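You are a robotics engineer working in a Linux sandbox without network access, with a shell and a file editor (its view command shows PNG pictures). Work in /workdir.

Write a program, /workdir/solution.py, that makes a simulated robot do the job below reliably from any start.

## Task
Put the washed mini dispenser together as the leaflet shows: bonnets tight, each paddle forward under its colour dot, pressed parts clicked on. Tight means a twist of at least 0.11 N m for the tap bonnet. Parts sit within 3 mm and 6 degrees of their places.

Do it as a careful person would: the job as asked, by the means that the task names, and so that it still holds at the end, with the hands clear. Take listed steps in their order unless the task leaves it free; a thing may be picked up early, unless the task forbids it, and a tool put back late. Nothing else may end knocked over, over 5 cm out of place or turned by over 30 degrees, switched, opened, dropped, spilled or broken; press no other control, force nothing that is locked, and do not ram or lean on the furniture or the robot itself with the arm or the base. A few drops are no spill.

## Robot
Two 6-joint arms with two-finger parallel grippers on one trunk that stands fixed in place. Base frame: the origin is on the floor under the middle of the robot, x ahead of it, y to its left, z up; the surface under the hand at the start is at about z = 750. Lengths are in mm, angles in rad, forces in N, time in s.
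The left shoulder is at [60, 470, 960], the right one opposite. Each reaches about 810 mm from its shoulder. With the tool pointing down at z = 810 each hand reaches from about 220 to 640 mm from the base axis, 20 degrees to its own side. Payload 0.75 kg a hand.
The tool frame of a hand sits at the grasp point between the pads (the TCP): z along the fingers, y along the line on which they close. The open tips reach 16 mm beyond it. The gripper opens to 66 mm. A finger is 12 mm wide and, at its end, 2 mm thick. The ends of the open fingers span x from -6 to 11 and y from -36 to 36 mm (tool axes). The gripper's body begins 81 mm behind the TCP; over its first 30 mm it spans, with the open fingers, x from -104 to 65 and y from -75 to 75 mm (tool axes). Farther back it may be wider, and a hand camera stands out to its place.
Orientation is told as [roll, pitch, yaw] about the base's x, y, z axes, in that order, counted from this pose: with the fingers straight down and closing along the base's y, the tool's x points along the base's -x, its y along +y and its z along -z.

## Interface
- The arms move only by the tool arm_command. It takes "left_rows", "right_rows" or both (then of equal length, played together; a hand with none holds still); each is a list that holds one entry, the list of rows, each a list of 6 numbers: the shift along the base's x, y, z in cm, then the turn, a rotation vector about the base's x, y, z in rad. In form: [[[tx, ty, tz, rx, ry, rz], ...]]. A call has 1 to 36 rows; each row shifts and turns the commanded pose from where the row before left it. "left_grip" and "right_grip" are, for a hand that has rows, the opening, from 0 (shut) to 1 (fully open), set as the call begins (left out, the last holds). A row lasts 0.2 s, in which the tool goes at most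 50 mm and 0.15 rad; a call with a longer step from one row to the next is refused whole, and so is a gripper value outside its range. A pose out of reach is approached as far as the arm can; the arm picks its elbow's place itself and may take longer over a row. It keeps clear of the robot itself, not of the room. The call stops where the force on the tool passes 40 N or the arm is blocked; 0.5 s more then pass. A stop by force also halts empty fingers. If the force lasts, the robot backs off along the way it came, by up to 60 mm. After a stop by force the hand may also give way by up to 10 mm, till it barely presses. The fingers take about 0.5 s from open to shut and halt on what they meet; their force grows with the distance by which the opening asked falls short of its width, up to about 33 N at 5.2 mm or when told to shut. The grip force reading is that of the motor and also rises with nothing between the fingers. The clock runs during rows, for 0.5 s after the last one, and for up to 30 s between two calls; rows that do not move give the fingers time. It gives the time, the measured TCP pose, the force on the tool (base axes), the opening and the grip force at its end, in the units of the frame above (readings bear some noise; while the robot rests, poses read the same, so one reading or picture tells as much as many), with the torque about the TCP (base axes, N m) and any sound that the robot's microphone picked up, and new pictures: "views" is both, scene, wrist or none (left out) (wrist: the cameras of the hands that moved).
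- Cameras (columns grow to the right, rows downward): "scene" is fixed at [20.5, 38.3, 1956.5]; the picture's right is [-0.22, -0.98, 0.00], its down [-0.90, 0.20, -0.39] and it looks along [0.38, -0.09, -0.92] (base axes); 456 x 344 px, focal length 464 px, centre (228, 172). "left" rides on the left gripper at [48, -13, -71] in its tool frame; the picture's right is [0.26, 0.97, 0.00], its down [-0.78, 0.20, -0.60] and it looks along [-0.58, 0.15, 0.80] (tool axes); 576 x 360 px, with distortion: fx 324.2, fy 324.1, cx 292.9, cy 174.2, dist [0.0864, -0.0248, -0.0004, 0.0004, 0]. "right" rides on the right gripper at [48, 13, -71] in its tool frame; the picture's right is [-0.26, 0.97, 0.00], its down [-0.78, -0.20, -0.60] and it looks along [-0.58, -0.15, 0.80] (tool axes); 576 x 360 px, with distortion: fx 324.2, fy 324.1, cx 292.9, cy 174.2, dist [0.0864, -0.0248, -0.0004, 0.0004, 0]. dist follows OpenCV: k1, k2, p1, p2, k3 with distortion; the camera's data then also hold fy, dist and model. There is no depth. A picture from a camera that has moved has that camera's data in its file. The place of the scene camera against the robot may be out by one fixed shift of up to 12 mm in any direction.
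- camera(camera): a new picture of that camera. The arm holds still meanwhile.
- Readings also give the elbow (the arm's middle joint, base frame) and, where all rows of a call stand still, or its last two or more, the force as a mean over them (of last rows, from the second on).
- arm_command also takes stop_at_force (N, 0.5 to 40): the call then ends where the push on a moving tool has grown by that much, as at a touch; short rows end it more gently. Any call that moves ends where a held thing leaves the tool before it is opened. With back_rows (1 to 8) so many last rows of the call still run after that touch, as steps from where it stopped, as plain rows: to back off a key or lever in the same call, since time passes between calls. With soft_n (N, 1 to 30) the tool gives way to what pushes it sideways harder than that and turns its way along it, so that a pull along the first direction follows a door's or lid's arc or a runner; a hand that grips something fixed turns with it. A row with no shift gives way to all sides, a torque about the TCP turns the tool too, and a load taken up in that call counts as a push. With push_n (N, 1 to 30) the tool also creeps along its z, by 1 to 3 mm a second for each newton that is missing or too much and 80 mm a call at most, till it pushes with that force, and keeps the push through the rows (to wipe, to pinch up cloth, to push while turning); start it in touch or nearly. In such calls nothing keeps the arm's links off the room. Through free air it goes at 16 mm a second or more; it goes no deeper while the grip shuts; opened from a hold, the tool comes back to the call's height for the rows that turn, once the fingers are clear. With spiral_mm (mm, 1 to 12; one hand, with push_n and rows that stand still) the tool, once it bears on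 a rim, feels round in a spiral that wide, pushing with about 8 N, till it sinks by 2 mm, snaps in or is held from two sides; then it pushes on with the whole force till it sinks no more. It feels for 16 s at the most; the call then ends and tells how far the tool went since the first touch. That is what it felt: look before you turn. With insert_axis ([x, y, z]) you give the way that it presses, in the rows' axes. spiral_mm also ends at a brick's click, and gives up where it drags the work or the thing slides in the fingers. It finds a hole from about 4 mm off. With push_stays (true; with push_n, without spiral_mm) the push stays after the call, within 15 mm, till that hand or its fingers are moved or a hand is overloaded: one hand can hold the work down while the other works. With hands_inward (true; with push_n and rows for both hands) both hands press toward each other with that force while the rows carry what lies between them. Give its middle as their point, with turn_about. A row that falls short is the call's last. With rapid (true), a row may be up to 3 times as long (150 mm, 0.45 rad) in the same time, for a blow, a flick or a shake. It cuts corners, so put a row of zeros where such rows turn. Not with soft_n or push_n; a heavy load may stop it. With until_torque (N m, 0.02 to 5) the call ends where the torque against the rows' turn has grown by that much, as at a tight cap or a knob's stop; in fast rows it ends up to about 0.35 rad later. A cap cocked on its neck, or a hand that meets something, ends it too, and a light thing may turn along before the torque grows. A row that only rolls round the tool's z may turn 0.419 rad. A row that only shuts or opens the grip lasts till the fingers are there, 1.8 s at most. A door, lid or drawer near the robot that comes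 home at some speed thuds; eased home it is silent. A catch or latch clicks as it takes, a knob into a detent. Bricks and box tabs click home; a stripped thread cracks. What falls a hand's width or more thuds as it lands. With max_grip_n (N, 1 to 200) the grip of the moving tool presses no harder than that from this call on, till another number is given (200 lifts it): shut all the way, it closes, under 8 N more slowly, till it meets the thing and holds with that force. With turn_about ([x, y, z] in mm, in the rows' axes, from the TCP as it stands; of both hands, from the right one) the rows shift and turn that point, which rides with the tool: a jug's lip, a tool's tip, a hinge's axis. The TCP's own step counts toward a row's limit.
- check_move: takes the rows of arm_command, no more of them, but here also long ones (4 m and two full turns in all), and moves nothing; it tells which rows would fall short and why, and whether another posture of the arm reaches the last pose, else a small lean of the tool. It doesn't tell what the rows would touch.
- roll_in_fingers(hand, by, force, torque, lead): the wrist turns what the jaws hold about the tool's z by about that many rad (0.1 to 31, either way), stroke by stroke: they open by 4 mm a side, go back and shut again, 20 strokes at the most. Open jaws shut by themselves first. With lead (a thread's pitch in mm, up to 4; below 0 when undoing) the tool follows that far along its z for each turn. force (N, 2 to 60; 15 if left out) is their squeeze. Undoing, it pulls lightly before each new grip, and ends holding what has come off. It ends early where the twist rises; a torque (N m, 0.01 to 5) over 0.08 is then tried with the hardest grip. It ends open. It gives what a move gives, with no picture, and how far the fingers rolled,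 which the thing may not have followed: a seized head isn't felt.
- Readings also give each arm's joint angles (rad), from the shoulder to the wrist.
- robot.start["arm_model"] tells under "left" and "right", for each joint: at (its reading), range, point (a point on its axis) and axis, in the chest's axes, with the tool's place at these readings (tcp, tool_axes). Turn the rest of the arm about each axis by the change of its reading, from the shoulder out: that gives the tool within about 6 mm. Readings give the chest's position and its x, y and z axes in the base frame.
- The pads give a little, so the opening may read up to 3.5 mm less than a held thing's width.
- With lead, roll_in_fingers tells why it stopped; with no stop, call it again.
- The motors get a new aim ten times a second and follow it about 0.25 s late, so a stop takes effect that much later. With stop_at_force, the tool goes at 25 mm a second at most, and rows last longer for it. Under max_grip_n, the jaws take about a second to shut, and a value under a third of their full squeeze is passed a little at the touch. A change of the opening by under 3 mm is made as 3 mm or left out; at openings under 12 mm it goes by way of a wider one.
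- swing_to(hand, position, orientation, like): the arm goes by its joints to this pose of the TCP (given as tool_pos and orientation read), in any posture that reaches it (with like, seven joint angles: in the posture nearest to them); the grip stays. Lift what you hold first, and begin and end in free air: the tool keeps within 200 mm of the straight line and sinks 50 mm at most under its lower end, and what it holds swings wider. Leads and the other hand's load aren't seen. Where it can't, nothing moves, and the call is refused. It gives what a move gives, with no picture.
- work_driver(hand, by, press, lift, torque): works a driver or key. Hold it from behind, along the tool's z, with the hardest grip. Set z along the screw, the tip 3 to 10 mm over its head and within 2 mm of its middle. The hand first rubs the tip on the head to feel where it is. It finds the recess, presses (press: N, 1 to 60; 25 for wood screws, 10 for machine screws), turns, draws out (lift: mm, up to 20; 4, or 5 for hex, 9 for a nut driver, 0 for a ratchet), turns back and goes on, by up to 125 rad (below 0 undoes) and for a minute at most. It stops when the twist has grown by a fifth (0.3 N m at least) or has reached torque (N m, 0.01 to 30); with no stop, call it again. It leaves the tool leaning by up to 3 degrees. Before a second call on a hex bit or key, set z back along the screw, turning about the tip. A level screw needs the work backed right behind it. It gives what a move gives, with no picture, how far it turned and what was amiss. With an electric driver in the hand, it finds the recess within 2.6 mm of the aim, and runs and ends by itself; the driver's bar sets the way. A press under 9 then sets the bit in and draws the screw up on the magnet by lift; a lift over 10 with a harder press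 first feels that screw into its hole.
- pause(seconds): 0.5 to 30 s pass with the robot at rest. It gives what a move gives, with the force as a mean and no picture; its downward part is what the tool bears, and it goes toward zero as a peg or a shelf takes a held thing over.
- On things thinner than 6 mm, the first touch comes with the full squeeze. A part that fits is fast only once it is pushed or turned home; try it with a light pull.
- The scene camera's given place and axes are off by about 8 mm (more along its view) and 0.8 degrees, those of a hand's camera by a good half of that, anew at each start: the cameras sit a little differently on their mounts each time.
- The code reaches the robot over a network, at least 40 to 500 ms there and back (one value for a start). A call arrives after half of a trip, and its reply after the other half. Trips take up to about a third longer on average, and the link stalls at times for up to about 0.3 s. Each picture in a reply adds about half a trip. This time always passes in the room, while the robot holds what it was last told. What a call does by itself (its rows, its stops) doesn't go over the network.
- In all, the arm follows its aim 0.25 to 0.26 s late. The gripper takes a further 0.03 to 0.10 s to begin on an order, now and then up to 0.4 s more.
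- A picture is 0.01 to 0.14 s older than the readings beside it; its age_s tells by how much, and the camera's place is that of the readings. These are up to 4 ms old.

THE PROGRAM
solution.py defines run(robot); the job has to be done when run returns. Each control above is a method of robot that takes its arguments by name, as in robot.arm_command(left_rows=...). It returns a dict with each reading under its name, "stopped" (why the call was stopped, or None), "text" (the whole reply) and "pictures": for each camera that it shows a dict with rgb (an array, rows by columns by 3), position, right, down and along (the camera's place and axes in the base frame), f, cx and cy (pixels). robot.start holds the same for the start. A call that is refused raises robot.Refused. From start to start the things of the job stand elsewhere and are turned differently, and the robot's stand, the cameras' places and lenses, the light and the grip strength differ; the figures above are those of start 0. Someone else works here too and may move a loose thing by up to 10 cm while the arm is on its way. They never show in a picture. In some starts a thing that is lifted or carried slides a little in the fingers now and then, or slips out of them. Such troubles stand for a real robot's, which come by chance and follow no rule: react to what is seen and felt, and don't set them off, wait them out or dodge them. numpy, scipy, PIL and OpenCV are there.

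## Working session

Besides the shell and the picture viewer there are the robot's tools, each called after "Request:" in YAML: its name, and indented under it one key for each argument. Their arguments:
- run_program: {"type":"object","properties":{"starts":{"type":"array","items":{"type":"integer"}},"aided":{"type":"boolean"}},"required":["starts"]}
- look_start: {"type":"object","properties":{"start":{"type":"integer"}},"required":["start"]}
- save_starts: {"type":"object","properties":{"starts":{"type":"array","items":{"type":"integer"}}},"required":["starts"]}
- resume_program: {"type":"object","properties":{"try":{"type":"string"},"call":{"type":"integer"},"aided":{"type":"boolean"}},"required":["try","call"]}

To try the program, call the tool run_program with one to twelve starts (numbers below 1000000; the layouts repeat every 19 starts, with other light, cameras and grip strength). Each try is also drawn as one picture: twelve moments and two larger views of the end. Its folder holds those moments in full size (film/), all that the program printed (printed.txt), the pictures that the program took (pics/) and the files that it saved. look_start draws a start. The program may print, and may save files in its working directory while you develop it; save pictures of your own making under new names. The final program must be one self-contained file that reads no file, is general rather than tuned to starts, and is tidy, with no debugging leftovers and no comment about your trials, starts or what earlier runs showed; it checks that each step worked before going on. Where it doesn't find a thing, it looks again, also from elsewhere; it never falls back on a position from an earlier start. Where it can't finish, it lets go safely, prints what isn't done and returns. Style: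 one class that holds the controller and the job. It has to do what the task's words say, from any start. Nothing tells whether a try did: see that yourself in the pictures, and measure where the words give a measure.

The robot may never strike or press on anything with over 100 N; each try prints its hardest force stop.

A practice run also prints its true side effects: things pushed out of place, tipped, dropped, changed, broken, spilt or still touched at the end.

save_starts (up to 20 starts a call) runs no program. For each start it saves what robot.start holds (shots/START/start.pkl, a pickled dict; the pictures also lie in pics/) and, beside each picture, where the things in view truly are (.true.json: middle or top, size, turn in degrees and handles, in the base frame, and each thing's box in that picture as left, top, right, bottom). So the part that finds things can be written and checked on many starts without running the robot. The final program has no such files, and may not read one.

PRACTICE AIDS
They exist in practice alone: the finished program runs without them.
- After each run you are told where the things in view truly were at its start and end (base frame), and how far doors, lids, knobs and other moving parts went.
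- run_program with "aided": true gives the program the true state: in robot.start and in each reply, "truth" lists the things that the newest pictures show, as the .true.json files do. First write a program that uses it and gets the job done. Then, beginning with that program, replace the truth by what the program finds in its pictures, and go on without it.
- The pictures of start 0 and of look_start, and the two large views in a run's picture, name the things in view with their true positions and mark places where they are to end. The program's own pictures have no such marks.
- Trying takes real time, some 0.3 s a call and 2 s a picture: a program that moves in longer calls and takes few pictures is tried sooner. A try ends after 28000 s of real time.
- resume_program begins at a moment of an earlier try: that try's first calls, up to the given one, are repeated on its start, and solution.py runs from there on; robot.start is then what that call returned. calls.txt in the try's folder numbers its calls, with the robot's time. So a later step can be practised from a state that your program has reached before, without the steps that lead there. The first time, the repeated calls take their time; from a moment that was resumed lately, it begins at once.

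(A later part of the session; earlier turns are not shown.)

```bash
cd /workdir; ls; wc -l src/*.py; cat src/a_geo.py src/b_mod.py
```

```text
dev
pics
runs
shots
solution.py
src
src_ctx10
src_ctx11_before
src_ctx3
src_ctx4
src_ctx6
src_ctx7
src_ctx8
src_ctx9
src_r033
src_r036
src_r037
start0
tmp
  174 src/a_geo.py
  175 src/b_mod.py
  168 src/c_vis.py
  188 src/d_est.py
  256 src/e_mov.py
  200 src/f_fnd.py
  239 src/g_hnd.py
  297 src/h_job.py
 1697 total
"""Puts the washed mini dispenser together as its leaflet shows.

Lengths are in mm, angles in rad, forces in N. A pose is a 4 x 4 matrix; a step between two poses is a shift
and a rotation vector. The hand cameras match the outlines of simple models of all things. One Kalman filter
holds where the things are, how they sit in the fingers, and how far the arms and cameras are from their readings.
"""
from itertools import product
from types import SimpleNamespace as Record

import cv2
import numpy as np
from numpy.linalg import inv, norm
from scipy.sparse.csgraph import dijkstra
from scipy.spatial import cKDTree
from scipy.spatial.transform import Rotation

DEG = np.pi / 180
UP = np.array([0.0, 0.0, 1.0])
TABLE = 750.0
TRAY_FLOOR = 754.0


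# ---------------------------------------------------------------- poses and kinematics

SHOULDER = {"left": np.array([60.0, 470.0, 960.0]), "right": np.array([60.0, -470.0, 960.0])}
UPPER_ARM, ELBOW_SET, FOREARM, HAND = np.hypot(60, 300), np.arctan2(60, 300), 300.0, 200.0
JOINT_LOW = np.array([-2.9, -1.7, 0.42, -2.9, 0.3, -2.95])
JOINT_HIGH = np.array([2.9, 1.17, 2.9, 2.9, 2.15, 2.95])
WORK_LOW, WORK_HIGH = np.array([[-2.8, -1.6, 0.53, -0.95, 0.42, -2.6], [2.8, 1.15, 2.8, 0.95, 2.13, 2.6]])  # for fine work
BENT = 0.65  # an elbow that is bent less than this is too near to its stretched posture for free moves
SLIP = np.array([2.5, 3.5, 5, 3, 3.5, 3.5]) * 1e-3  # how unevenly each joint follows its command
AIM_DOUBT = np.array([2, 2, 2, 0.006, 0.006, 0.004])
FINE = [1, 0, 4]  # the three joints that shift the tool by a few centimetres most evenly
STIFFNESS = np.array([145, 235, 300, 80, 150, 60]) * 1e3  # N mm for each rad


def frame(position=(0, 0, 0), turn=(0, 0, 0)):
    pose = np.eye(4)
    pose[:3, :3], pose[:3, 3] = cv2.Rodrigues(np.array(turn, float))[0], position
    return pose


def spun(angle):
    return frame(turn=(0, 0, angle))


def raised(pose, height):
    return frame((0, 0, height)) @ pose


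def nudged(pose, step):
    """The pose shifted, and turned about its own origin."""
    result = frame(pose[:3, 3] + step[:3], step[3:])
    result[:3, :3] = result[:3, :3] @ pose[:3, :3]
    return result


def step_to(start, end):
    return np.r_[end[:3, 3] - start[:3, 3], Rotation.from_matrix(end[:3, :3] @ start[:3, :3].T).as_rotvec()]


def carried(pose, points):
    return np.asarray(points, float) @ pose[..., :3, :3].swapaxes(-1, -2) + (
        pose[:3, 3] if pose.ndim == 2 else pose[:, None, :3, 3])


def unit(vectors):
    return vectors / (norm(vectors, axis=-1, keepdims=True) + 1e-12)


def heading(vector):
    return np.arctan2(vector[1], vector[0])


def slopes(function, at, step=1e-5):
    """Jacobian by differences."""
    value = function(at)
    return np.stack([(function(at + change) - value) / step for change in np.eye(len(at)) * step], -1)


def forward(joints):
    """Tool poses and elbows, from the shoulder, for one row of joint angles or many."""
    q = np.atleast_2d(joints)
    elbow = Rotation.from_euler("ZY", np.c_[q[:, 0], q[:, 1] + ELBOW_SET]).apply(UPPER_ARM * UP)
    forearm = Rotation.from_euler("ZY", np.c_[q[:, 0], q[:, 1] + q[:, 2]])
    tool = np.tile(np.eye(4), (len(q), 1, 1))
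    tool[:, :3, :3] = (forearm * Rotation.from_euler("ZYZ", q[:, 3:])).as_matrix()
    tool[:, :3, 3] = elbow + forearm.apply(FOREARM * UP) + HAND * tool[:, :3, 2]
    return (tool, elbow) if np.ndim(joints) == 2 else (tool[0], elbow[0])


def inverse(tools):
    """Joint angles, elbow up, for one tool pose or many; a stretched arm where they are out of reach."""
    tool = np.reshape(tools, (-1, 4, 4))
    x, y, z = (tool[:, :3, 3] - HAND * tool[:, :3, 2]).T
    bend = np.arccos(np.clip((x * x + y * y + z * z - UPPER_ARM ** 2 - FOREARM ** 2) / (2 * UPPER_ARM * FOREARM), -1, 1))
    lean = np.arctan2(np.hypot(x, y), z) - np.arctan2(FOREARM * np.sin(bend), UPPER_ARM + FOREARM * np.cos(bend))
    forearm = Rotation.from_euler("ZY", np.c_[np.arctan2(y, x), lean + bend]).as_matrix()
    w = forearm.swapaxes(1, 2) @ tool[:, :3, :3]
    q = np.c_[np.arctan2(y, x), lean - ELBOW_SET, bend + ELBOW_SET, np.arctan2(w[:, 1, 2], w[:, 0, 2]),
              np.arccos(np.clip(w[:, 2, 2], -1, 1)), np.arctan2(w[:, 2, 1], -w[:, 2, 0])]
    return q if np.ndim(tools) == 3 else q[0]


def command(joints, trend=0.0):
    """The command that brings the joints to these angles against their weight and, turning that way, their friction."""
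    fore = FOREARM * np.sin(joints[1] + joints[2])
    reach = UPPER_ARM * np.sin(joints[1] + ELBOW_SET) + fore
    sag = [0, 0.057 * reach - 3, 0.02 * fore, 0, 10 * np.sin(joints[1] + joints[2] + joints[4]), 0]
    return joints + (trend * np.array([2.6, 4.4 + 0.033 * reach, 7.8, 2.2, 3.5, 2.2]) - sag) / 1000


def tool_axes(azimuth, lean):
    """Fingers down, but leaning so that they point a little toward the azimuth; the camera trails behind."""
    return spun(azimuth) @ frame(turn=(0, np.pi - lean, 0))


# ---------------------------------------------------------------- models

def ring(radius, z, long=0.0, wide=0.0, sides=32):
    """A level circle, or a rectangle with round corners whose straight parts span +-long and +-wide."""
    angle = (np.arange(sides) + 0.5) * 2 * np.pi / sides
    c, s = np.cos(angle), np.sin(angle)
    radius = max(radius, 0.02) * (1 + (np.pi / sides) ** 2 / 3)
    return np.c_[radius * c + long * np.sign(c), radius * s + wide * np.sign(s), np.full(sides, float(z))]


def loft(rings, pose=np.eye(4), marks=None, contour=True):
    """The skin over a run of rings: from the bottom outward, up the outside, and in again at the top.

    marks numbers the rings that show as edges (by default, those where the skin bends sharply); contour tells
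    whether the solid's outline shows, too.
    """
    here = carried(pose, rings)
    along = np.roll(here, -1, 1)
    normal = unit(np.cross(along[1:] - here[:-1], here[1:] - along[:-1]))
    faces = np.concatenate([np.stack([here[:-1], along[:-1], along[1:]], 2),
                            np.stack([here[:-1], along[1:], here[1:]], 2)]).reshape(-1, 3, 3)
    rounds = np.stack([here[1:-1], along[1:-1], normal[1:], normal[:-1]], 2)
    seams = np.stack([here[:-1], here[1:], np.roll(normal, 1, 1), normal], 2)
    edges = np.concatenate([rounds, seams]).reshape(-1, 4, 3)
    sharp = (edges[:, 2] * edges[:, 3]).sum(1) < 0.8
    if marks is not None:
        sharp = np.isin(np.arange(len(edges)) // here.shape[1] + 1, marks)
    keep = (sharp | contour) & (norm(edges[:, 1] - edges[:, 0], axis=1) > 0.05)
    area = norm(np.cross(faces[:, 1] - faces[:, 0], faces[:, 2] - faces[:, 0]), axis=1)
    return Record(faces=faces[area > 0.1], edges=edges[keep], sharp=sharp[keep])


def lathe(profile, at=(0, 0, 0), turn=(0, 0, 0), sides=32, **shown):
    """A solid of revolution, or a rounded box, from the arguments of its rings."""
    return loft([ring(*row, sides=sides) for row in profile], frame(at, turn), **shown)


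def block(low, high, **shown):
    (x, y, z), middle = np.subtract(high, low) / 2, np.add(high, low) / 2
    return lathe([(0, -z), (0, -z, x, y), (0, z, x, y), (0, z)], middle, sides=4, **shown)


def surface(faces, spacing):
    """Points all over these triangles, about this far apart."""
    area = norm(np.cross(faces[:, 1] - faces[:, 0], faces[:, 2] - faces[:, 0]), axis=1) / 2
    random, count = np.random.default_rng(0), int(8 * area.sum() / spacing ** 2)
    points = np.einsum("ni,nij->nj", random.dirichlet([1, 1, 1], count),
                       faces[random.choice(len(faces), count, p=area / area.sum())])
    points = np.vstack([faces.reshape(-1, 3), points])
    return points[np.unique(np.round(points / spacing), axis=0, return_index=True)[1]]


def model(*solids, spacing=3.0):
    shape = Record(**{key: np.concatenate([vars(solid)[key] for solid in solids]) for key in vars(solids[0])})
    shape.points = surface(shape.faces, spacing)
    shape.low, shape.high = shape.points.min(0), shape.points.max(0)
    return shape


def finger(width, side, grown=0.0):
    """One finger in the tool's frame, with the jaws this far apart."""
    tip = np.array([[-1, 0, 15.7], [8.8, 0, 15.7], [8.8, 2.1, 15.7], [-1, 2.1, 15.7]])
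    root = np.array([[-29, 7.6, -62], [20, 7.6, -62], [24.5, 35.5, -62], [-29, 35.5, -62]])
    back = root - [0, 0, 19]
    rings = np.array([np.tile(back.mean(0), (4, 1)), back, root, tip, np.tile(tip.mean(0), (4, 1))])
    rings = (rings + grown * np.array([[-1, -1, 1], [1, -1, 1], [1, 1, 1], [-1, 1, 1]]) + [0, width / 2, 0]) * [1, side, 1]
    return loft(rings[:, ::side])


def finger_edges(width):
    """The edges of the fingers that stand out against the room, as a model."""
    lines = np.array([[[-1.5, 0.14, 14.3], [-17, 4.36, -28.6]], [[0.5, 0, 15.7], [7.3, 0, 15.7]],
                      [[9.1, 2.7, 14.3], [14.9, 15.1, -14.6]]]) + [0, width / 2, 0]
    lines = np.concatenate([lines, lines * [1, -1, 1]])
    edges = np.concatenate([lines, np.tile([0.0, 0.0, -1.0], (6, 2, 1))], 1)
    return Record(faces=np.zeros((0, 3, 3)), edges=edges, sharp=np.ones(6, bool))


FACING = (0, -np.pi / 2, 0)  # turns a solid's axis toward the front of the dispenser
TANK = np.array([39.5, 0.0, 229.0])
PEG = np.array([39.5, 0.0, 164.5])
BOSS = np.array([99.0, -75.7, 238.8])
TAPS = {"red": np.array([-90.8, 48.15, 167.9]), "blue": np.array([-90.8, -48.15, 167.9])}
DOTS = {colour: np.array([-45.0, tap[1], 206.2]) for colour, tap in TAPS.items()}
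SLAT = 10.93  # from one slat of the grille to the next
UNSEEN = {"marks": (), "contour": False}


def line(start, end, normal):
    """A lone edge that shows from one side."""
    return Record(faces=np.zeros((0, 3, 3)), edges=np.array([[start, end, normal, normal]], float), sharp=np.ones(1, bool))


def dispenser_model():
    """Its origin is on the table under its middle; x runs from its front to its back."""
    solids = [
        lathe([(0, 0), (24, 0, 60, 76), (24, 223, 60, 76), (17, 229, 61, 76), (61.8, 229), (61.8, 160), (54, 152),
               (6.2, 152), (6.2, PEG[2]), (0, PEG[2])], TANK * [1, 1, 0], sides=64, marks=(4,), contour=False),
        lathe([(0, -9), (4.4, -9), (4.4, 0), (0, 0)], BOSS, **UNSEEN),
        block((-125.5, -83, 0), (-44, 83, 7), **UNSEEN), block((-60, -86, 0), (-44, 86, 30), **UNSEEN),
        line((-44.6, -69, 183.3), (-44.6, 69, 183.3), (-1, 0, 0))]
    for tap, dot in zip(TAPS.values(), DOTS.values()):
        side = np.sign(tap[1])
        solids += [
            lathe([(0, -52), (4.5, -52), (6, -39), (13.1, -35), (13.1, 0), (9.6, 0), (9.6, -18), (0, -18)], tap,
                  marks=(5,), contour=False),
            lathe([(13.12, -32), (13.12, -19.2), (13.12, -1)], tap, marks=(1,)),
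            line((-44.6, side * 70.45, 120), (-44.6, side * 70.45, 182), (-1, 0, 0)),
            lathe([(0, 0), (15, 0), (15, 3), (9, 3), (9, 36), (0, 36)], (-44, tap[1], 142), FACING, **UNSEEN),
            lathe([(0, -0.3), (6.95, -0.3), (6.95, 0), (0, 0)], dot, FACING, marks=(2,), contour=False),
            block((-123, side * 79.7 - 3, 0), (-60, side * 79.7 + 3, 16), **UNSEEN)]
    return model(*solids, spacing=4.0)


def surroundings_model():
    """Room to keep out of, behind the trays: the leaflet and the wall, from where the dispenser first stands."""
    leaning = [[(115, y, 0), (300, y, 0), (300, y, 280), (285, y, 280)] for y in (-120, -620)]
    return model(loft(np.array(leaning), **UNSEEN), block((235, -120, 0), (245, 620, 450), **UNSEEN), spacing=12.0)


def paddle_model():
    """The hub stands on the origin and the blade slopes down along -x."""
    half = np.array([(-8.3, 7.0), (-24.7, 13.8), (-41.7, 13.7), (-46, 10.6), (-47.9, 6.3)])
    rim = np.r_[half, half[::-1] * [1, -1]]
    top = np.c_[rim, 20.05 + 0.347 * rim[:, 0]]
    low = top - 3 * UP
    blade = loft(np.array([np.tile(low.mean(0), (10, 1)), low, top, np.tile(top.mean(0), (10, 1))]), marks=(2,), contour=False)
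    return model(lathe([(0, 0.2), (8.9, 0.2), (8.9, 17.35), (6.5, 19.9), (0, 19.9)], marks=(3,)), blade, spacing=2.0)


def kind(shape, tint, probes, hold, width, turns=0, floor=0.0, squash=1.0, grain=1e-4):
    """A kind of part.

    tint is its colour, as the logs of red and blue over green; probes are points where that and its grain show.
    hold is the point that the fingertips pinch, and width how thick the part is there. turns tells how many times it looks the
    same in a full turn (0 for round ones), floor how high it lies over a tray, and squash how a grip flattens it.
    """
    edges = shape.edges * ([[1, squash, 1]] * 2 + [[squash, 1, squash]] * 2)
    pinched = Record(**{**vars(shape), "faces": shape.faces * [1, squash, 1], "edges": edges})
    return Record(shape=shape, pinched=pinched, tint=np.array(tint), probes=np.array(probes, float), hold=np.array(hold, float),
                  width=width, turns=turns, floor=floor, grain=grain)


def upright(*heights):
    return [(0, 0, z) for z in heights]


KINDS = {
    "baffle": kind(
        model(lathe([(0, 17.4), (47.6, 17.4), (47.6, 19.8), (9, 19.8), (9, 34), (8, 35), (0, 35)], sides=48, marks=(3, 5)),
              lathe([(0, 0), (43, 0), (43, 17.4), (0, 17.4)], **UNSEEN)),
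        (-0.5, 0.42), ring(36, 20, sides=8), (0, 0, 28.5), 18.0, floor=-1.0),
    "collar": kind(
        model(lathe([(0, 0.5), (32.5, 0.5), (58, 30), (58, 39.6), (77.8, 39.6), (77.8, 41.9), (74.6, 47.1), (59.8, 47.9),
                     (56.2, 44.3), (55.3, 31), (30.9, 4.2), (9.8, 4.2), (9.8, 21.2), (0, 21.2)], sides=48, marks=(7, 9, 10, 12))),
        (0, 0), np.r_[ring(67, 47, sides=8), upright(21)], (0, 0, 15), 19.6),
    "spike": kind(
        model(lathe([(0, 0.5), (13.5, 0.5), (13.5, 15.9), (12.2, 16.9), (8.55, 16.9), (8.55, 27), (7.45, 33), (4.8, 37.5),
                     (2.5, 39), (0, 39)], marks=(2, 3, 4)), spacing=2.0),
        (0.04, -0.15), upright(8, 15, 22, 30), (0, 0, 24), 17.1),
    "filter": kind(
        model(lathe([(0, 0.2), (10, 0.2), (10, 18.5), (8.5, 19.6), (6.55, 19.9), (0, 19.9)], marks=(4,)), spacing=2.0),
        (-0.52, -0.46), ring(8, 3, sides=6), (0, 0, 14), 20.0),
    "pan": kind(
        model(lathe([(0, 1), (6, 1, 21.4, 67.6), (7.5, 3, 21.4, 67.6), (7.5, 23.6, 21.4, 67.6), (4.75, 23.6, 21.4, 67.6),
                     (4.75, 4, 21.4, 67.6), (0, 4)], sides=16, marks=(4,)),
              *[line((-23, side * 65.5, 18.5), (23, side * 65.5, 18.5), (0, -side, 0.1)) for side in (1, -1)]),
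        (0, 0), ring(0, 15, 14, 58, sides=4).tolist() + upright(15), (27.5, 0, 15), 2.8, turns=2),
    "grille": kind(
        model(block((-20.2, -3.94, 0.75), (20.2, 3.94, 13.2), marks=(2,)),
              *[block((x - 1.85, -69.9, 0.45), (x + 1.85, 69.9, 3.55), marks=()) for x in (-22.35, 22.35)],
              *[block((-21.5, y - 3.11, 0.75), (21.5, y + 3.11, 3.42), marks=())
                for y in np.outer([-1, 1], 12.26 + SLAT * np.arange(6)).flat]),
        (-0.03, 0.05), ring(0, 3, 22, 50, sides=4).tolist() + upright(10), (-14, 0, 10), 7.4, turns=2, floor=8.0),
    "plunger": kind(
        model(lathe([(0, 1), (8.1, 1), (8.9, 2), (8.9, 13.5), (8.1, 14.3), (3, 14.3), (3, 51.3), (2.3, 52), (0, 52)], marks=(5,)),
              spacing=2.0),
        (0.11, -0.42), upright(2, 4, 6), (0, 0, 42), 6.0, squash=0.7),
    "spring": kind(
        model(lathe([(0, 1.3), (6.05, 1.3), (6.05, 16.7), (4.7, 16.7), (4.7, 2), (0, 2)], marks=()), spacing=2.0),
        (-0.07, -0.02), np.r_[ring(4, 4, sides=4), ring(4, 13, sides=4)], (0, 0, 13), 13.0, grain=0.09),
    "bonnet": kind(
        model(lathe([(0, 0.4), (16.5, 0.4), (16.5, 24.7), (15.3, 26), (3.8, 26), (3.8, 10), (0, 10)], marks=(2, 4)), spacing=2.0),
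        (0, 0), np.r_[ring(10, 26, sides=4), upright(5)], (0, 0, 17), 33.0),
    "red paddle": kind(paddle_model(), (0.8, 0.09), [(0, 0, 15), (-20, 0, 13), (-40, 7, 7), (-40, -7, 7)], (0, 0, 13.5), 17.8, 1),
    "blue paddle": kind(paddle_model(), (-0.36, 0.52), [(0, 0, 15), (-20, 0, 13), (-40, 7, 7), (-40, -7, 7)], (0, 0, 13.5), 17.8, 1),
}


PINCH = np.array([3.5, 0.0, 13.0])  # where the fingertips meet a part, in the tool's frame
HUB = np.array([3.0, 0.0, 13.0])  # the same for a part that they turn
HEEL, TOE = np.array([7.0, 0.0, 15.7]), np.array([-1.0, 0.0, 15.7])  # where shut, leaning fingers press down and ahead
THREAD, PITCH = 6.0, 2.0  # how far a bonnet goes down its thread, and how far in a turn
STROKE_STEP = 8 * DEG
TIGHT = 0.14  # N m; the twist of a tight bonnet, with a margin
ASKEW = 4.5 * DEG  # how far a fitted part may be turned from its seat
PUSHES = (6, 13, 18, 22, 26, 30)
SQUEEZE = {"spring": 8, "bonnet": 26}
LEAST = {"grille": 0.7, "red paddle": 0.75, "blue paddle": 0.75}  # these show much of their outline in a false pose, too
LEEWAY = {"spring": 0.25, "pan": np.array([0.8, 0.6, 0.5, 0.7, 0.25, 0.5])}  # the outlines of these can't tell every way to move
PLAY = {"pan": 5 * np.eye(6)[0], "red paddle": 0.3 * np.eye(6)[5], "blue paddle": 0.3 * np.eye(6)[5]}  # how a touch may shift them
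LEANS = np.array([0, 8, 15, 21, 25, 28, 31, 34, 38, 45]) * DEG


# Views of the dispenser (spot, distance, slope, swing), and spots round it where its parts lie
VIEWS = {"right": [((-30, 0, 200), 250, 55, 15), ((-70, 0, 170), 220, 30, -45), ((-70, 0, 170), 220, 45, 15),
                   ((-70, 0, 150), 230, 60, -30)],
         "left": [((-30, 0, 200), 280, 40, 0), ((-70, 0, 170), 240, 30, 35), ((-70, 0, 170), 250, 50, -10)]}
OVERVIEWS = [((-80, 0, 90), 270, 35, -20), ((-10, 0, 200), 260, 55, 10)]
SPOTS = {"right": [(20, -290, 10), (-110, -260, 10), (-110, -380, 10), (-170, -260, 10), (-110, -220, 10), (50, -380, 10),
                   (50, -220, 10), (-30, -260, 10), (10, -380, 10), (-170, -60, 0), (-170, 50, 0), (-60, -480, 0)],
         "left": [(-100, 270, 10), (-60, 390, 10), (50, 420, 10), (50, 270, 10), (-130, 400, 10), (-30, 260, 10),
                  (-140, 340, 10), (50, 220, 10), (120, 330, 10), (-30, 500, 0), (-30, 180, 0), (-180, 200, 0)]}
TRAYS = model(block((-200, 143, 0), (110, 450, 12)), block((-205, -440, 0), (105, -128, 12)), spacing=6.0).points
TANK_REACH = 640.0  # how far from its shoulder the hand can work down in the tank


def opening(part):
    """How wide the fingers go down round a part."""
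    return max(part.kind.width + 15, 24)


def hand_points(width):
    """Points on the fingers and on the rest of the hand, in the tool's frame."""
    fingers = FINGER_POINTS + [0, width / 2, 0]
    return np.vstack([fingers, fingers * [1, -1, 1], PALM_POINTS])


FINGER_POINTS = np.vstack([surface(finger(0, 1).faces, 7.0), [p for p in surface(finger(0, 1).faces, 3.0) if p[2] > -8]])
PALM_POINTS = model(block((-20, -75, -108), (28, 75, -81)), block((-104, -25, -140), (-20, 25, -84)),
                    block((-35, -28, -215), (25, 28, -108)), spacing=10.0).points
CAMERA_POINTS = model(block((-8, -8, -17), (8, 8, 0)), spacing=6.0).points
```

```bash
cd /workdir; cat src/c_vis.py src/d_est.py
```

```text
# ---------------------------------------------------------------- pictures

CONTRAST = np.array([[0.33, 0.33, 0.33], [1.0, -1.0, 0.0], [-0.4, -0.4, 0.8]], np.float32)


def prepare(picture):
    """A picture with what the matching needs: smooth colours, their tint and grain, and how they change at two scales."""
    rgb = picture["rgb"].astype(np.float32)
    view = Record(rgb=rgb, smooth=cv2.GaussianBlur(rgb, (0, 0), 0.6), dist=np.array(picture["dist"], float),
                  focal=np.array([picture["f"], picture["fy"]]), centre=np.array([picture["cx"], picture["cy"]]),
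                  free=np.zeros(rgb.shape[:2], np.uint8), changes={})
    view.free[3:-3, 3:-3] = 1
    logs = np.log(view.smooth + 10)
    view.tint = logs[..., [0, 2]] - logs[..., [1]]
    view.grain = cv2.GaussianBlur(np.abs(logs - cv2.GaussianBlur(logs, (0, 0), 2.0)).mean(2), (0, 0), 1.5)
    for blur in (1.2, 2.5):
        colours = cv2.GaussianBlur(np.log(rgb + 15), (0, 0), blur) @ CONTRAST.T
        dy, dx = np.gradient(colours * 2.5 * blur, axis=(0, 1))
        view.changes[blur] = np.dstack([(dx * dx - dy * dy).sum(2), 2 * (dx * dy).sum(2)])
    return view


def project(view, points):
    """Pixels of points given in the camera's frame."""
    flat = points[..., :2] / np.maximum(points[..., 2:], 1.0)
    r2 = np.minimum((flat ** 2).sum(-1, keepdims=True), 2.0)
    return flat * (1 + view.dist[0] * r2 + view.dist[1] * r2 * r2) * view.focal + view.centre


def sight(view, pixel):
    """The direction, in the camera's frame, that a pixel sees."""
    flat = (np.asarray(pixel, float) - view.centre) / view.focal
    for _ in range(5):
        flat = flat + (pixel - project(view, np.r_[flat, 1.0])) / view.focal
    return unit(np.r_[flat, 1.0])


def lookup(image, pixels):
    column = np.clip(pixels[..., 0] + 0.5, 0, image.shape[1] - 1).astype(int)
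    return image[np.clip(pixels[..., 1] + 0.5, 0, image.shape[0] - 1).astype(int), column]


def hidden(points, faces, slack=1.2):
    """Which points lie behind one of the triangles; all in the camera's frame."""
    if not len(points):
        return np.zeros(0, bool)
    faces = faces[(np.linalg.det(faces) < -1e-3) & (faces[:, :, 2].max(1) > 1)]
    flat, corners = points[:, :2] / points[:, 2:], faces[:, :, :2] / np.maximum(faces[:, :, 2:], 1e-3)
    faces = faces[((corners.max(1) > flat.min(0)) & (corners.min(1) < flat.max(0))).all(1)]
    shares = inv(faces.swapaxes(1, 2)).astype(np.float32) @ points.T.astype(np.float32)
    return ((shares.min(1) > -1e-5) & (shares.sum(1) > 1 + slack / norm(points, axis=1))).any(0)


def outline(view, shape, pose, blockers=(), count=300, spacing=3.0, masked=True):
    """Points on the edges of a model that should show, and their directions; pose and result in the camera's frame."""
    start, end, before, after = shape.edges.swapaxes(0, 1)
    toward = inv(pose)[:3, 3] - start
    first, second = (toward * before).sum(1) > 0, (toward * after).sum(1) > 0
    convex = (np.cross(before, after) * (end - start)).sum(1) > 0
    shown = np.where(first == second, first & shape.sharp, convex)
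    start, end = carried(pose, start[shown]), carried(pose, end[shown])
    ahead = (start[:, 2] > 20) & (end[:, 2] > 20)
    start, end = start[ahead], end[ahead]
    length = np.r_[0, np.cumsum(np.minimum(norm(project(view, end) - project(view, start), axis=1), 300))]
    spacing = max(spacing, length[-1] / count / 2)
    where = np.interp(np.arange(spacing / 2, length[-1], spacing), length, np.arange(len(length)))
    index = where.astype(int)
    points = start[index] + (where - index)[:, None] * (end - start)[index]
    keep = lookup(view.free, project(view, points)) >= masked
    keep[keep] = ~hidden(points[keep], np.concatenate([carried(pose, shape.faces), *blockers]))
    return points[keep], unit(end - start)[index][keep]


def across(view, points, directions):
    """Pixels of edge points, and the directions across the edge there."""
    pixels = project(view, points)
    along = unit(project(view, points + 0.1 * directions) - pixels)
    return pixels, along[:, ::-1] * [-1, 1]


def edginess(view, pixels, normals, blur):
    """From 0 to 1, how clearly the picture has an edge of that direction at those pixels."""
    doubled = np.c_[normals[:, 0] ** 2 - normals[:, 1] ** 2, 2 * normals[:, 0] * normals[:, 1]].astype(np.float32)
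    change = lookup(view.changes[blur], pixels)
    size = np.sqrt(np.hypot(change[..., 0], change[..., 1])) + 1e-6
    agreement = np.maximum((change * doubled).sum(-1) / size ** 2, 0)
    return np.where(lookup(view.free, pixels) > 0, agreement ** 2 * size / (size + 0.12), 0.12)


def edges_across(view, pixels, normals, reach):
    """For every half pixel along each normal: where exactly an edge lies there, and its contrast, which is 0 for none."""
    steps = np.arange(-reach - 1, reach + 1.01, 0.5)
    sideways = normals[:, None, None, ::-1] * [-1, 1] * np.array([-1.0, 0.0, 1.0])[:, None]
    line = pixels[:, None] + steps[:, None] * normals[:, None]
    grid = (line[:, :, None] + sideways).reshape(len(pixels), -1, 2).astype(np.float32)
    colours = cv2.remap(view.smooth, grid, None, cv2.INTER_CUBIC).reshape(len(pixels), -1, 3, 3).mean(2)
    contrast = norm((colours[:, 2:] - colours[:, :-2]) @ CONTRAST.T, axis=2) / (colours.mean((1, 2)) + 15)[:, None]
    low, middle, high = contrast[:, :-2], contrast[:, 1:-1], contrast[:, 2:]
    peak = (middle >= low) & (middle >= high) & (lookup(view.free, line[:, 2:-2]) > 0)
    fine = 0.25 * (low - high) / np.minimum(low - 2 * middle + high, -1e-9)
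    return steps[2:-2] + np.clip(fine, -0.5, 0.5), middle * peak


def pixel_slopes(view, points, pose):
    """How the pixels of a model's points move with a step of its pose."""
    by_point = np.stack([(project(view, points + 0.01 * axis) - project(view, points)) / 0.01 for axis in np.eye(3)], -1)
    return np.concatenate([by_point, np.cross((points - pose[:3, 3])[:, None], by_point)], -1)


def refine(view, shape, guess, doubt, blockers, step, reach, rivals=0):
    """Draws a model's outline onto the edges within reach of it; see match.

    Rivals start some pixels off, in case it lies on the wrong one of two close edges.
    """
    pose, prior = nudged(guess, step), inv(doubt)
    points, directions = outline(view, shape, pose, blockers)
    if len(points) < 12:
        return None
    pixels, normals = across(view, points, directions)
    gaps, contrasts = edges_across(view, pixels, normals, reach + 6 * bool(rivals))
    rows = np.einsum("ni,nij->nj", normals, pixel_slopes(view, points, pose))
    scatter = np.linalg.cholesky(inv(prior / 3 + rows.T @ rows / len(rows) / 1.2 ** 2))
    tries = step + np.r_[np.zeros((1, 6)), np.random.default_rng(0).normal(size=(rivals, 6))] @ scatter.T
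    targets, each = gaps + (rows @ step)[:, None], np.arange(len(rows))
    for _ in range(4 if rivals else 1):
        off = (targets - (tries @ rows.T)[..., None]) / (0.7 * reach)
        nearest = (np.log(contrasts + 1e-30) - off ** 2).argmax(2)
        target, contrast = targets[each, nearest], contrasts[each, nearest]
        trust = contrast ** 2 / (contrast ** 2 + 0.04 ** 2) * min(1.0, 60 / len(points)) / 0.6 ** 2
        for _ in range(4):
            weighted = rows.T * (trust / (1 + ((target - tries @ rows.T) / (0.3 * reach)) ** 2))[:, None]
            covers = inv(prior + weighted @ rows)
            tries = (covers @ (weighted @ target[..., None]))[..., 0]
    share = np.mean((np.abs(target - tries @ rows.T) < 1.0) & (contrast > 0.02), axis=1)
    surprise = np.sqrt((tries @ prior * tries).sum(1))
    merit = share - 0.008 * surprise ** 2
    best = merit.argmax()
    return Record(step=tries[best], cover=covers[best], count=len(rows), share=share[best], surprise=surprise[best], merit=merit[best])


def match(view, shape, guess, doubt, blockers=()):
    """Fits a model to the picture, from a guess of its pose in the camera's frame and that guess's covariance.

    Gives the step from the guess, its covariance, and the share of the outline that the picture bears out.
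    """
    step, random, root = np.zeros(6), np.random.default_rng(0), np.linalg.cholesky(doubt)
    points, directions = outline(view, shape, guess, blockers, count=150)
    if len(points) < 12:
        return None
    pixels, normals = across(view, points, directions)
    moves = pixel_slopes(view, points, guess) @ root
    spread, tries = np.sqrt(np.median((moves ** 2).sum((1, 2)))), np.zeros((1, 6))
    for width in (w for w in (1.3, 0.5, 0.25, 0.12, 0.06) if w * spread > 0.7):
        tries = np.vstack([tries, tries[random.integers(len(tries), size=1500)] + width * random.normal(size=(1500, 6))])
        places = pixels + (tries @ moves.reshape(-1, 6).T).reshape(len(tries), -1, 2)
        merit = edginess(view, places, normals, 2.5 if width * spread > 3 else 1.2).mean(1)
        tries = tries[np.argsort(0.004 * (tries ** 2).sum(1) - merit)[:12]]
        step = root @ tries[0]
    fits = [Record(step=step)]
    for reach, rivals in ((4.0, 0), (3.0, 0), (2.0, 0), (1.5, 0), (2.0, 80), (2.0, 0), (1.5, 0)):
        if rivals and not 0.4 < fits[-1].share < 0.9:
            break
        fits.append(refine(view, shape, guess, doubt, blockers, fits[-1].step, reach, rivals))
        if fits[-1] is None:
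            return None
    return fits[-1] if fits[-1].merit > fits[4].merit + 0.02 else fits[4]


# ---------------------------------------------------------------- the controller and the job

ARM_DOUBT = np.r_[np.array([1.2, 0.7, 0.5, 2.5, 1.8, 2.2]) * DEG, 7, 7, 3]
WOBBLE = np.r_[[0.5] * 3, [0.12 * DEG] * 3]  # what the arm's error model leaves over; it changes with the posture
MOUNT_DOUBT = np.r_[[4.0] * 3, [0.5 * DEG] * 3]
GRASP_DOUBT = np.r_[1.0, 0.5, 0.7, np.array([1.5, 1, 1.5]) * DEG]


def doubts(xy, z, tilt, yaw):
    return np.array([xy, xy, z, tilt * DEG, tilt * DEG, yaw * DEG])


def best_of(choices):
    return max(choices, key=lambda choice: choice.merit, default=Record(merit=-np.inf))


class Assembler:
    def __init__(self, robot):
        self.robot, self.reply, self.fast = robot, robot.start, False
        self.state, self.cover, self.things = np.zeros(0), np.zeros((0, 0)), []
        self.left, self.right = self.add_arm("left"), self.add_arm("right")
        self.dispenser = self.add_thing("dispenser", dispenser_model())
        self.surroundings = self.add_thing("surroundings", surroundings_model())
        names = [*KINDS, "plunger", "spring", "bonnet"]
        self.parts = [self.add_thing(name, KINDS[name].shape, KINDS[name]) for name in sorted(names, key=names.index)]
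        self.spare = self.add_unknowns(doubts(0.1, 0.1, 0.05, 0.05))
        self.steps = self.seats()

    # ------------------------------------------------------------ the filter

    def add_unknowns(self, doubt):
        index = len(self.state) + np.arange(len(doubt))
        self.state, self.cover = np.pad(self.state, (0, len(doubt))), np.pad(self.cover, (0, len(doubt)))
        self.cover[index, index] = np.square(doubt)
        return index

    def add_arm(self, name):
        arm = Record(number=name, name=name, parent=None, anchor=None, index=self.add_unknowns(np.r_[ARM_DOUBT, 3, 3, 3, WOBBLE[3:]]),
                     joints=self.read_joints(name), width=self.reply[name + "_gripper_width"])
        self.state[arm.index[8]] = -4.0  # the arms hang a little lower than they read
        arm.white = np.zeros(2)
        self.restart(arm, 1.0)
        picture = self.reply["pictures"][name]
        axes = Rotation.from_matrix(np.array([picture["right"], picture["down"], picture["along"]]).T).as_rotvec()
        arm.camera = Record(parent=arm, index=self.add_unknowns(MOUNT_DOUBT),
                            anchor=inv(forward(arm.joints)[0]) @ frame(picture["position"] - SHOULDER[name], axes))
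        return arm

    def add_thing(self, name, shape, kind=None):
        thing = Record(number=len(self.things), name=name, shape=shape, kind=kind, parent=None, anchor=None, hint=None,
                       origin=None, grasp=None, index=self.add_unknowns(np.ones(6)))
        self.things.append(thing)
        return thing

    def other(self, arm):
        return self.left if arm is self.right else self.right

    def read_joints(self, name):
        """The six angles that move; those of the left arm are read as in a mirror."""
        return np.delete(self.reply[name + "_joint angles"], 2) * ([-1, 1, 1, -1, 1, -1] if name == "left" else 1)

    def put(self, thing, pose, doubt, parent=None):
        """Starts a thing's estimate anew, at a pose in its parent's frame."""
        thing.anchor, thing.parent = pose, parent
        self.state[thing.index] = self.cover[thing.index] = self.cover[:, thing.index] = 0
        self.loosen(thing, doubt)

    def loosen(self, thing, doubt):
        """Adds to the doubt of a thing's pose: one figure for each axis, or rows of steps that it may have taken."""
        steps = np.diag(doubt) if np.ndim(doubt) == 1 else doubt
        self.cover[np.ix_(thing.index, thing.index)] += steps.T @ steps

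    def note_joints(self, arm, joints):
        """Takes a new reading; the farther the arm went, the less is known of its wobble."""
        went, index = norm(joints - arm.joints), arm.index[9:]
        kept = np.exp(-went / 0.5 - min(went / 0.02, 0.15))
        self.state[index] *= kept
        self.cover[index] *= kept
        self.cover[:, index] *= kept
        self.cover[index, index] += (1 - kept ** 2) * WOBBLE ** 2
        arm.joints = joints

    def where(self, thing, state=None):
        """The true pose of an arm's tool, a camera or a thing."""
        own = (self.state if state is None else state)[thing.index]
        if thing.anchor is None:
            return nudged(forward(thing.joints + own[:6])[0], own[9:] + np.r_[SHOULDER[thing.name] + own[6:9], 0, 0, 0])
        pose = nudged(thing.anchor, own)
        return pose if thing.parent is None else self.where(thing.parent, state) @ pose

    def seen_from(self, camera, thing):
        """A thing's pose in a camera's frame, and how that changes with the filter's state."""
        index, links = set(), [camera, thing]
        for link in links:
            index.update(link.index)
            links += [link.parent] if link.parent else []
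        index = sorted(index)

        def relative(values):
            state = self.state.copy()
            state[index] = values
            return inv(self.where(camera, state)) @ self.where(thing, state)

        pose, jacobian = relative(self.state[index]), np.zeros((6, len(self.state)))
        jacobian[:, index] = slopes(lambda values: step_to(pose, relative(values)), self.state[index])
        return pose, jacobian

    def learn(self, view, thing, fitter):
        """Lets the fitter correct a thing's expected pose in a picture, and spreads that over the filter's state."""
        guess, jacobian = self.seen_from(view.arm.camera, thing)
        doubt = jacobian @ self.cover @ jacobian.T + np.diag(doubts(0.03, 0.03, 0.02, 0.02) ** 2)
        fit = fitter(guess, doubt)
        if fit:
            gain = self.cover @ jacobian.T @ inv(doubt)
            change = gain @ fit.step
            self.state += change
            self.state += gain @ step_to(inv(self.where(view.arm.camera)) @ self.where(thing), nudged(guess, fit.step))
            self.cover += np.diag((0.03 * change) ** 2) - gain @ (doubt - fit.cover) @ gain.T
            self.cover = (self.cover + self.cover.T) / 2
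        return fit

    def observe(self, view, thing, least=0.55):
        """The match of a thing where it is expected, or None; with it, its estimate and the arm's get better."""
        def fitter(guess, doubt):
            fit = self.last_fit = match(view, thing.shape, guess, doubt, self.blockers(view, thing))
            if fit and fit.share > least and fit.surprise < 6 and self.grain_fits(view, thing, nudged(guess, fit.step)):
                return fit
        return self.learn(view, thing, fitter)

    @staticmethod
    def grain_fits(view, thing, pose):
        """Tells the coils of a spring from smooth things with a like outline."""
        return not thing.kind or lookup(view.grain, project(view, carried(pose, thing.kind.probes))).mean() > 0.6 * thing.kind.grain

    def track(self, view, thing, doubt, least=0.55):
        """Whether a thing shows that may have moved by up to about that much."""
        before, best = (self.state, self.cover), (0.0, self.state, self.cover)
        for rank, share in enumerate((0.06, 0.3, 1.0)):
            self.state, self.cover = (values.copy() for values in before)
            self.loosen(thing, share * doubt)
            fit = self.observe(view, thing, least)
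            merit = fit.merit - 0.55 * rank / np.sqrt(fit.count) if fit else 0
            if merit > best[0]:
                best = merit, self.state, self.cover
            if best[0] > 0.88:
                break
        merit, self.state, self.cover = best
        return merit > 0

    def blockers(self, view, but):
        if but.parent is view.arm:
            return []
        into = inv(self.where(view.arm.camera))
        return [carried(into @ self.where(thing), thing.shape.faces) for thing in self.things
                if thing not in (but, self.surroundings) and thing.anchor is not None]

    # ------------------------------------------------------------ looking

    def take_view(self, arm, **changes):
        view = prepare({**self.reply["pictures"][arm.name], **changes})
        view.arm = arm
        return view

    def snap(self, arm, grip=None):
        self.send(arm, np.zeros((1, 6)), grip, views="wrist")
        view = self.take_view(arm)
        self.mask_fingers(view)
        return view

    def mask_fingers(self, view):
        into = inv(self.where(view.arm.camera)) @ self.where(view.arm)
        for side in (1, -1):
            corners = carried(into, finger(view.arm.width, side, 0.8).faces).reshape(-1, 3)
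            cv2.fillConvexPoly(view.free, cv2.convexHull(project(view, corners[corners[:, 2] > 3]).astype(np.int32)), 0)

    def calibrate_camera(self, arm):
        """The fingers tell how the camera sits on the hand.

        The brighter of two pictures has them before a light ground. The first fit is to their bare outline.
        """
        self.park(arm)
        rgb = np.maximum(self.robot.start["pictures"][arm.name]["rgb"], self.snap(arm).rgb.astype(np.uint8))
        fingers = Record(kind=None, parent=arm, anchor=np.eye(4), index=self.spare, shape=finger_edges(arm.width))
        for darkest in (0.6 * cv2.threshold(rgb[..., 1], 0, 255, cv2.THRESH_OTSU)[0], 0):
            self.loosen(arm.camera, MOUNT_DOUBT / 4)
            self.observe(self.take_view(arm, rgb=np.maximum(rgb, darkest)), fingers)
```

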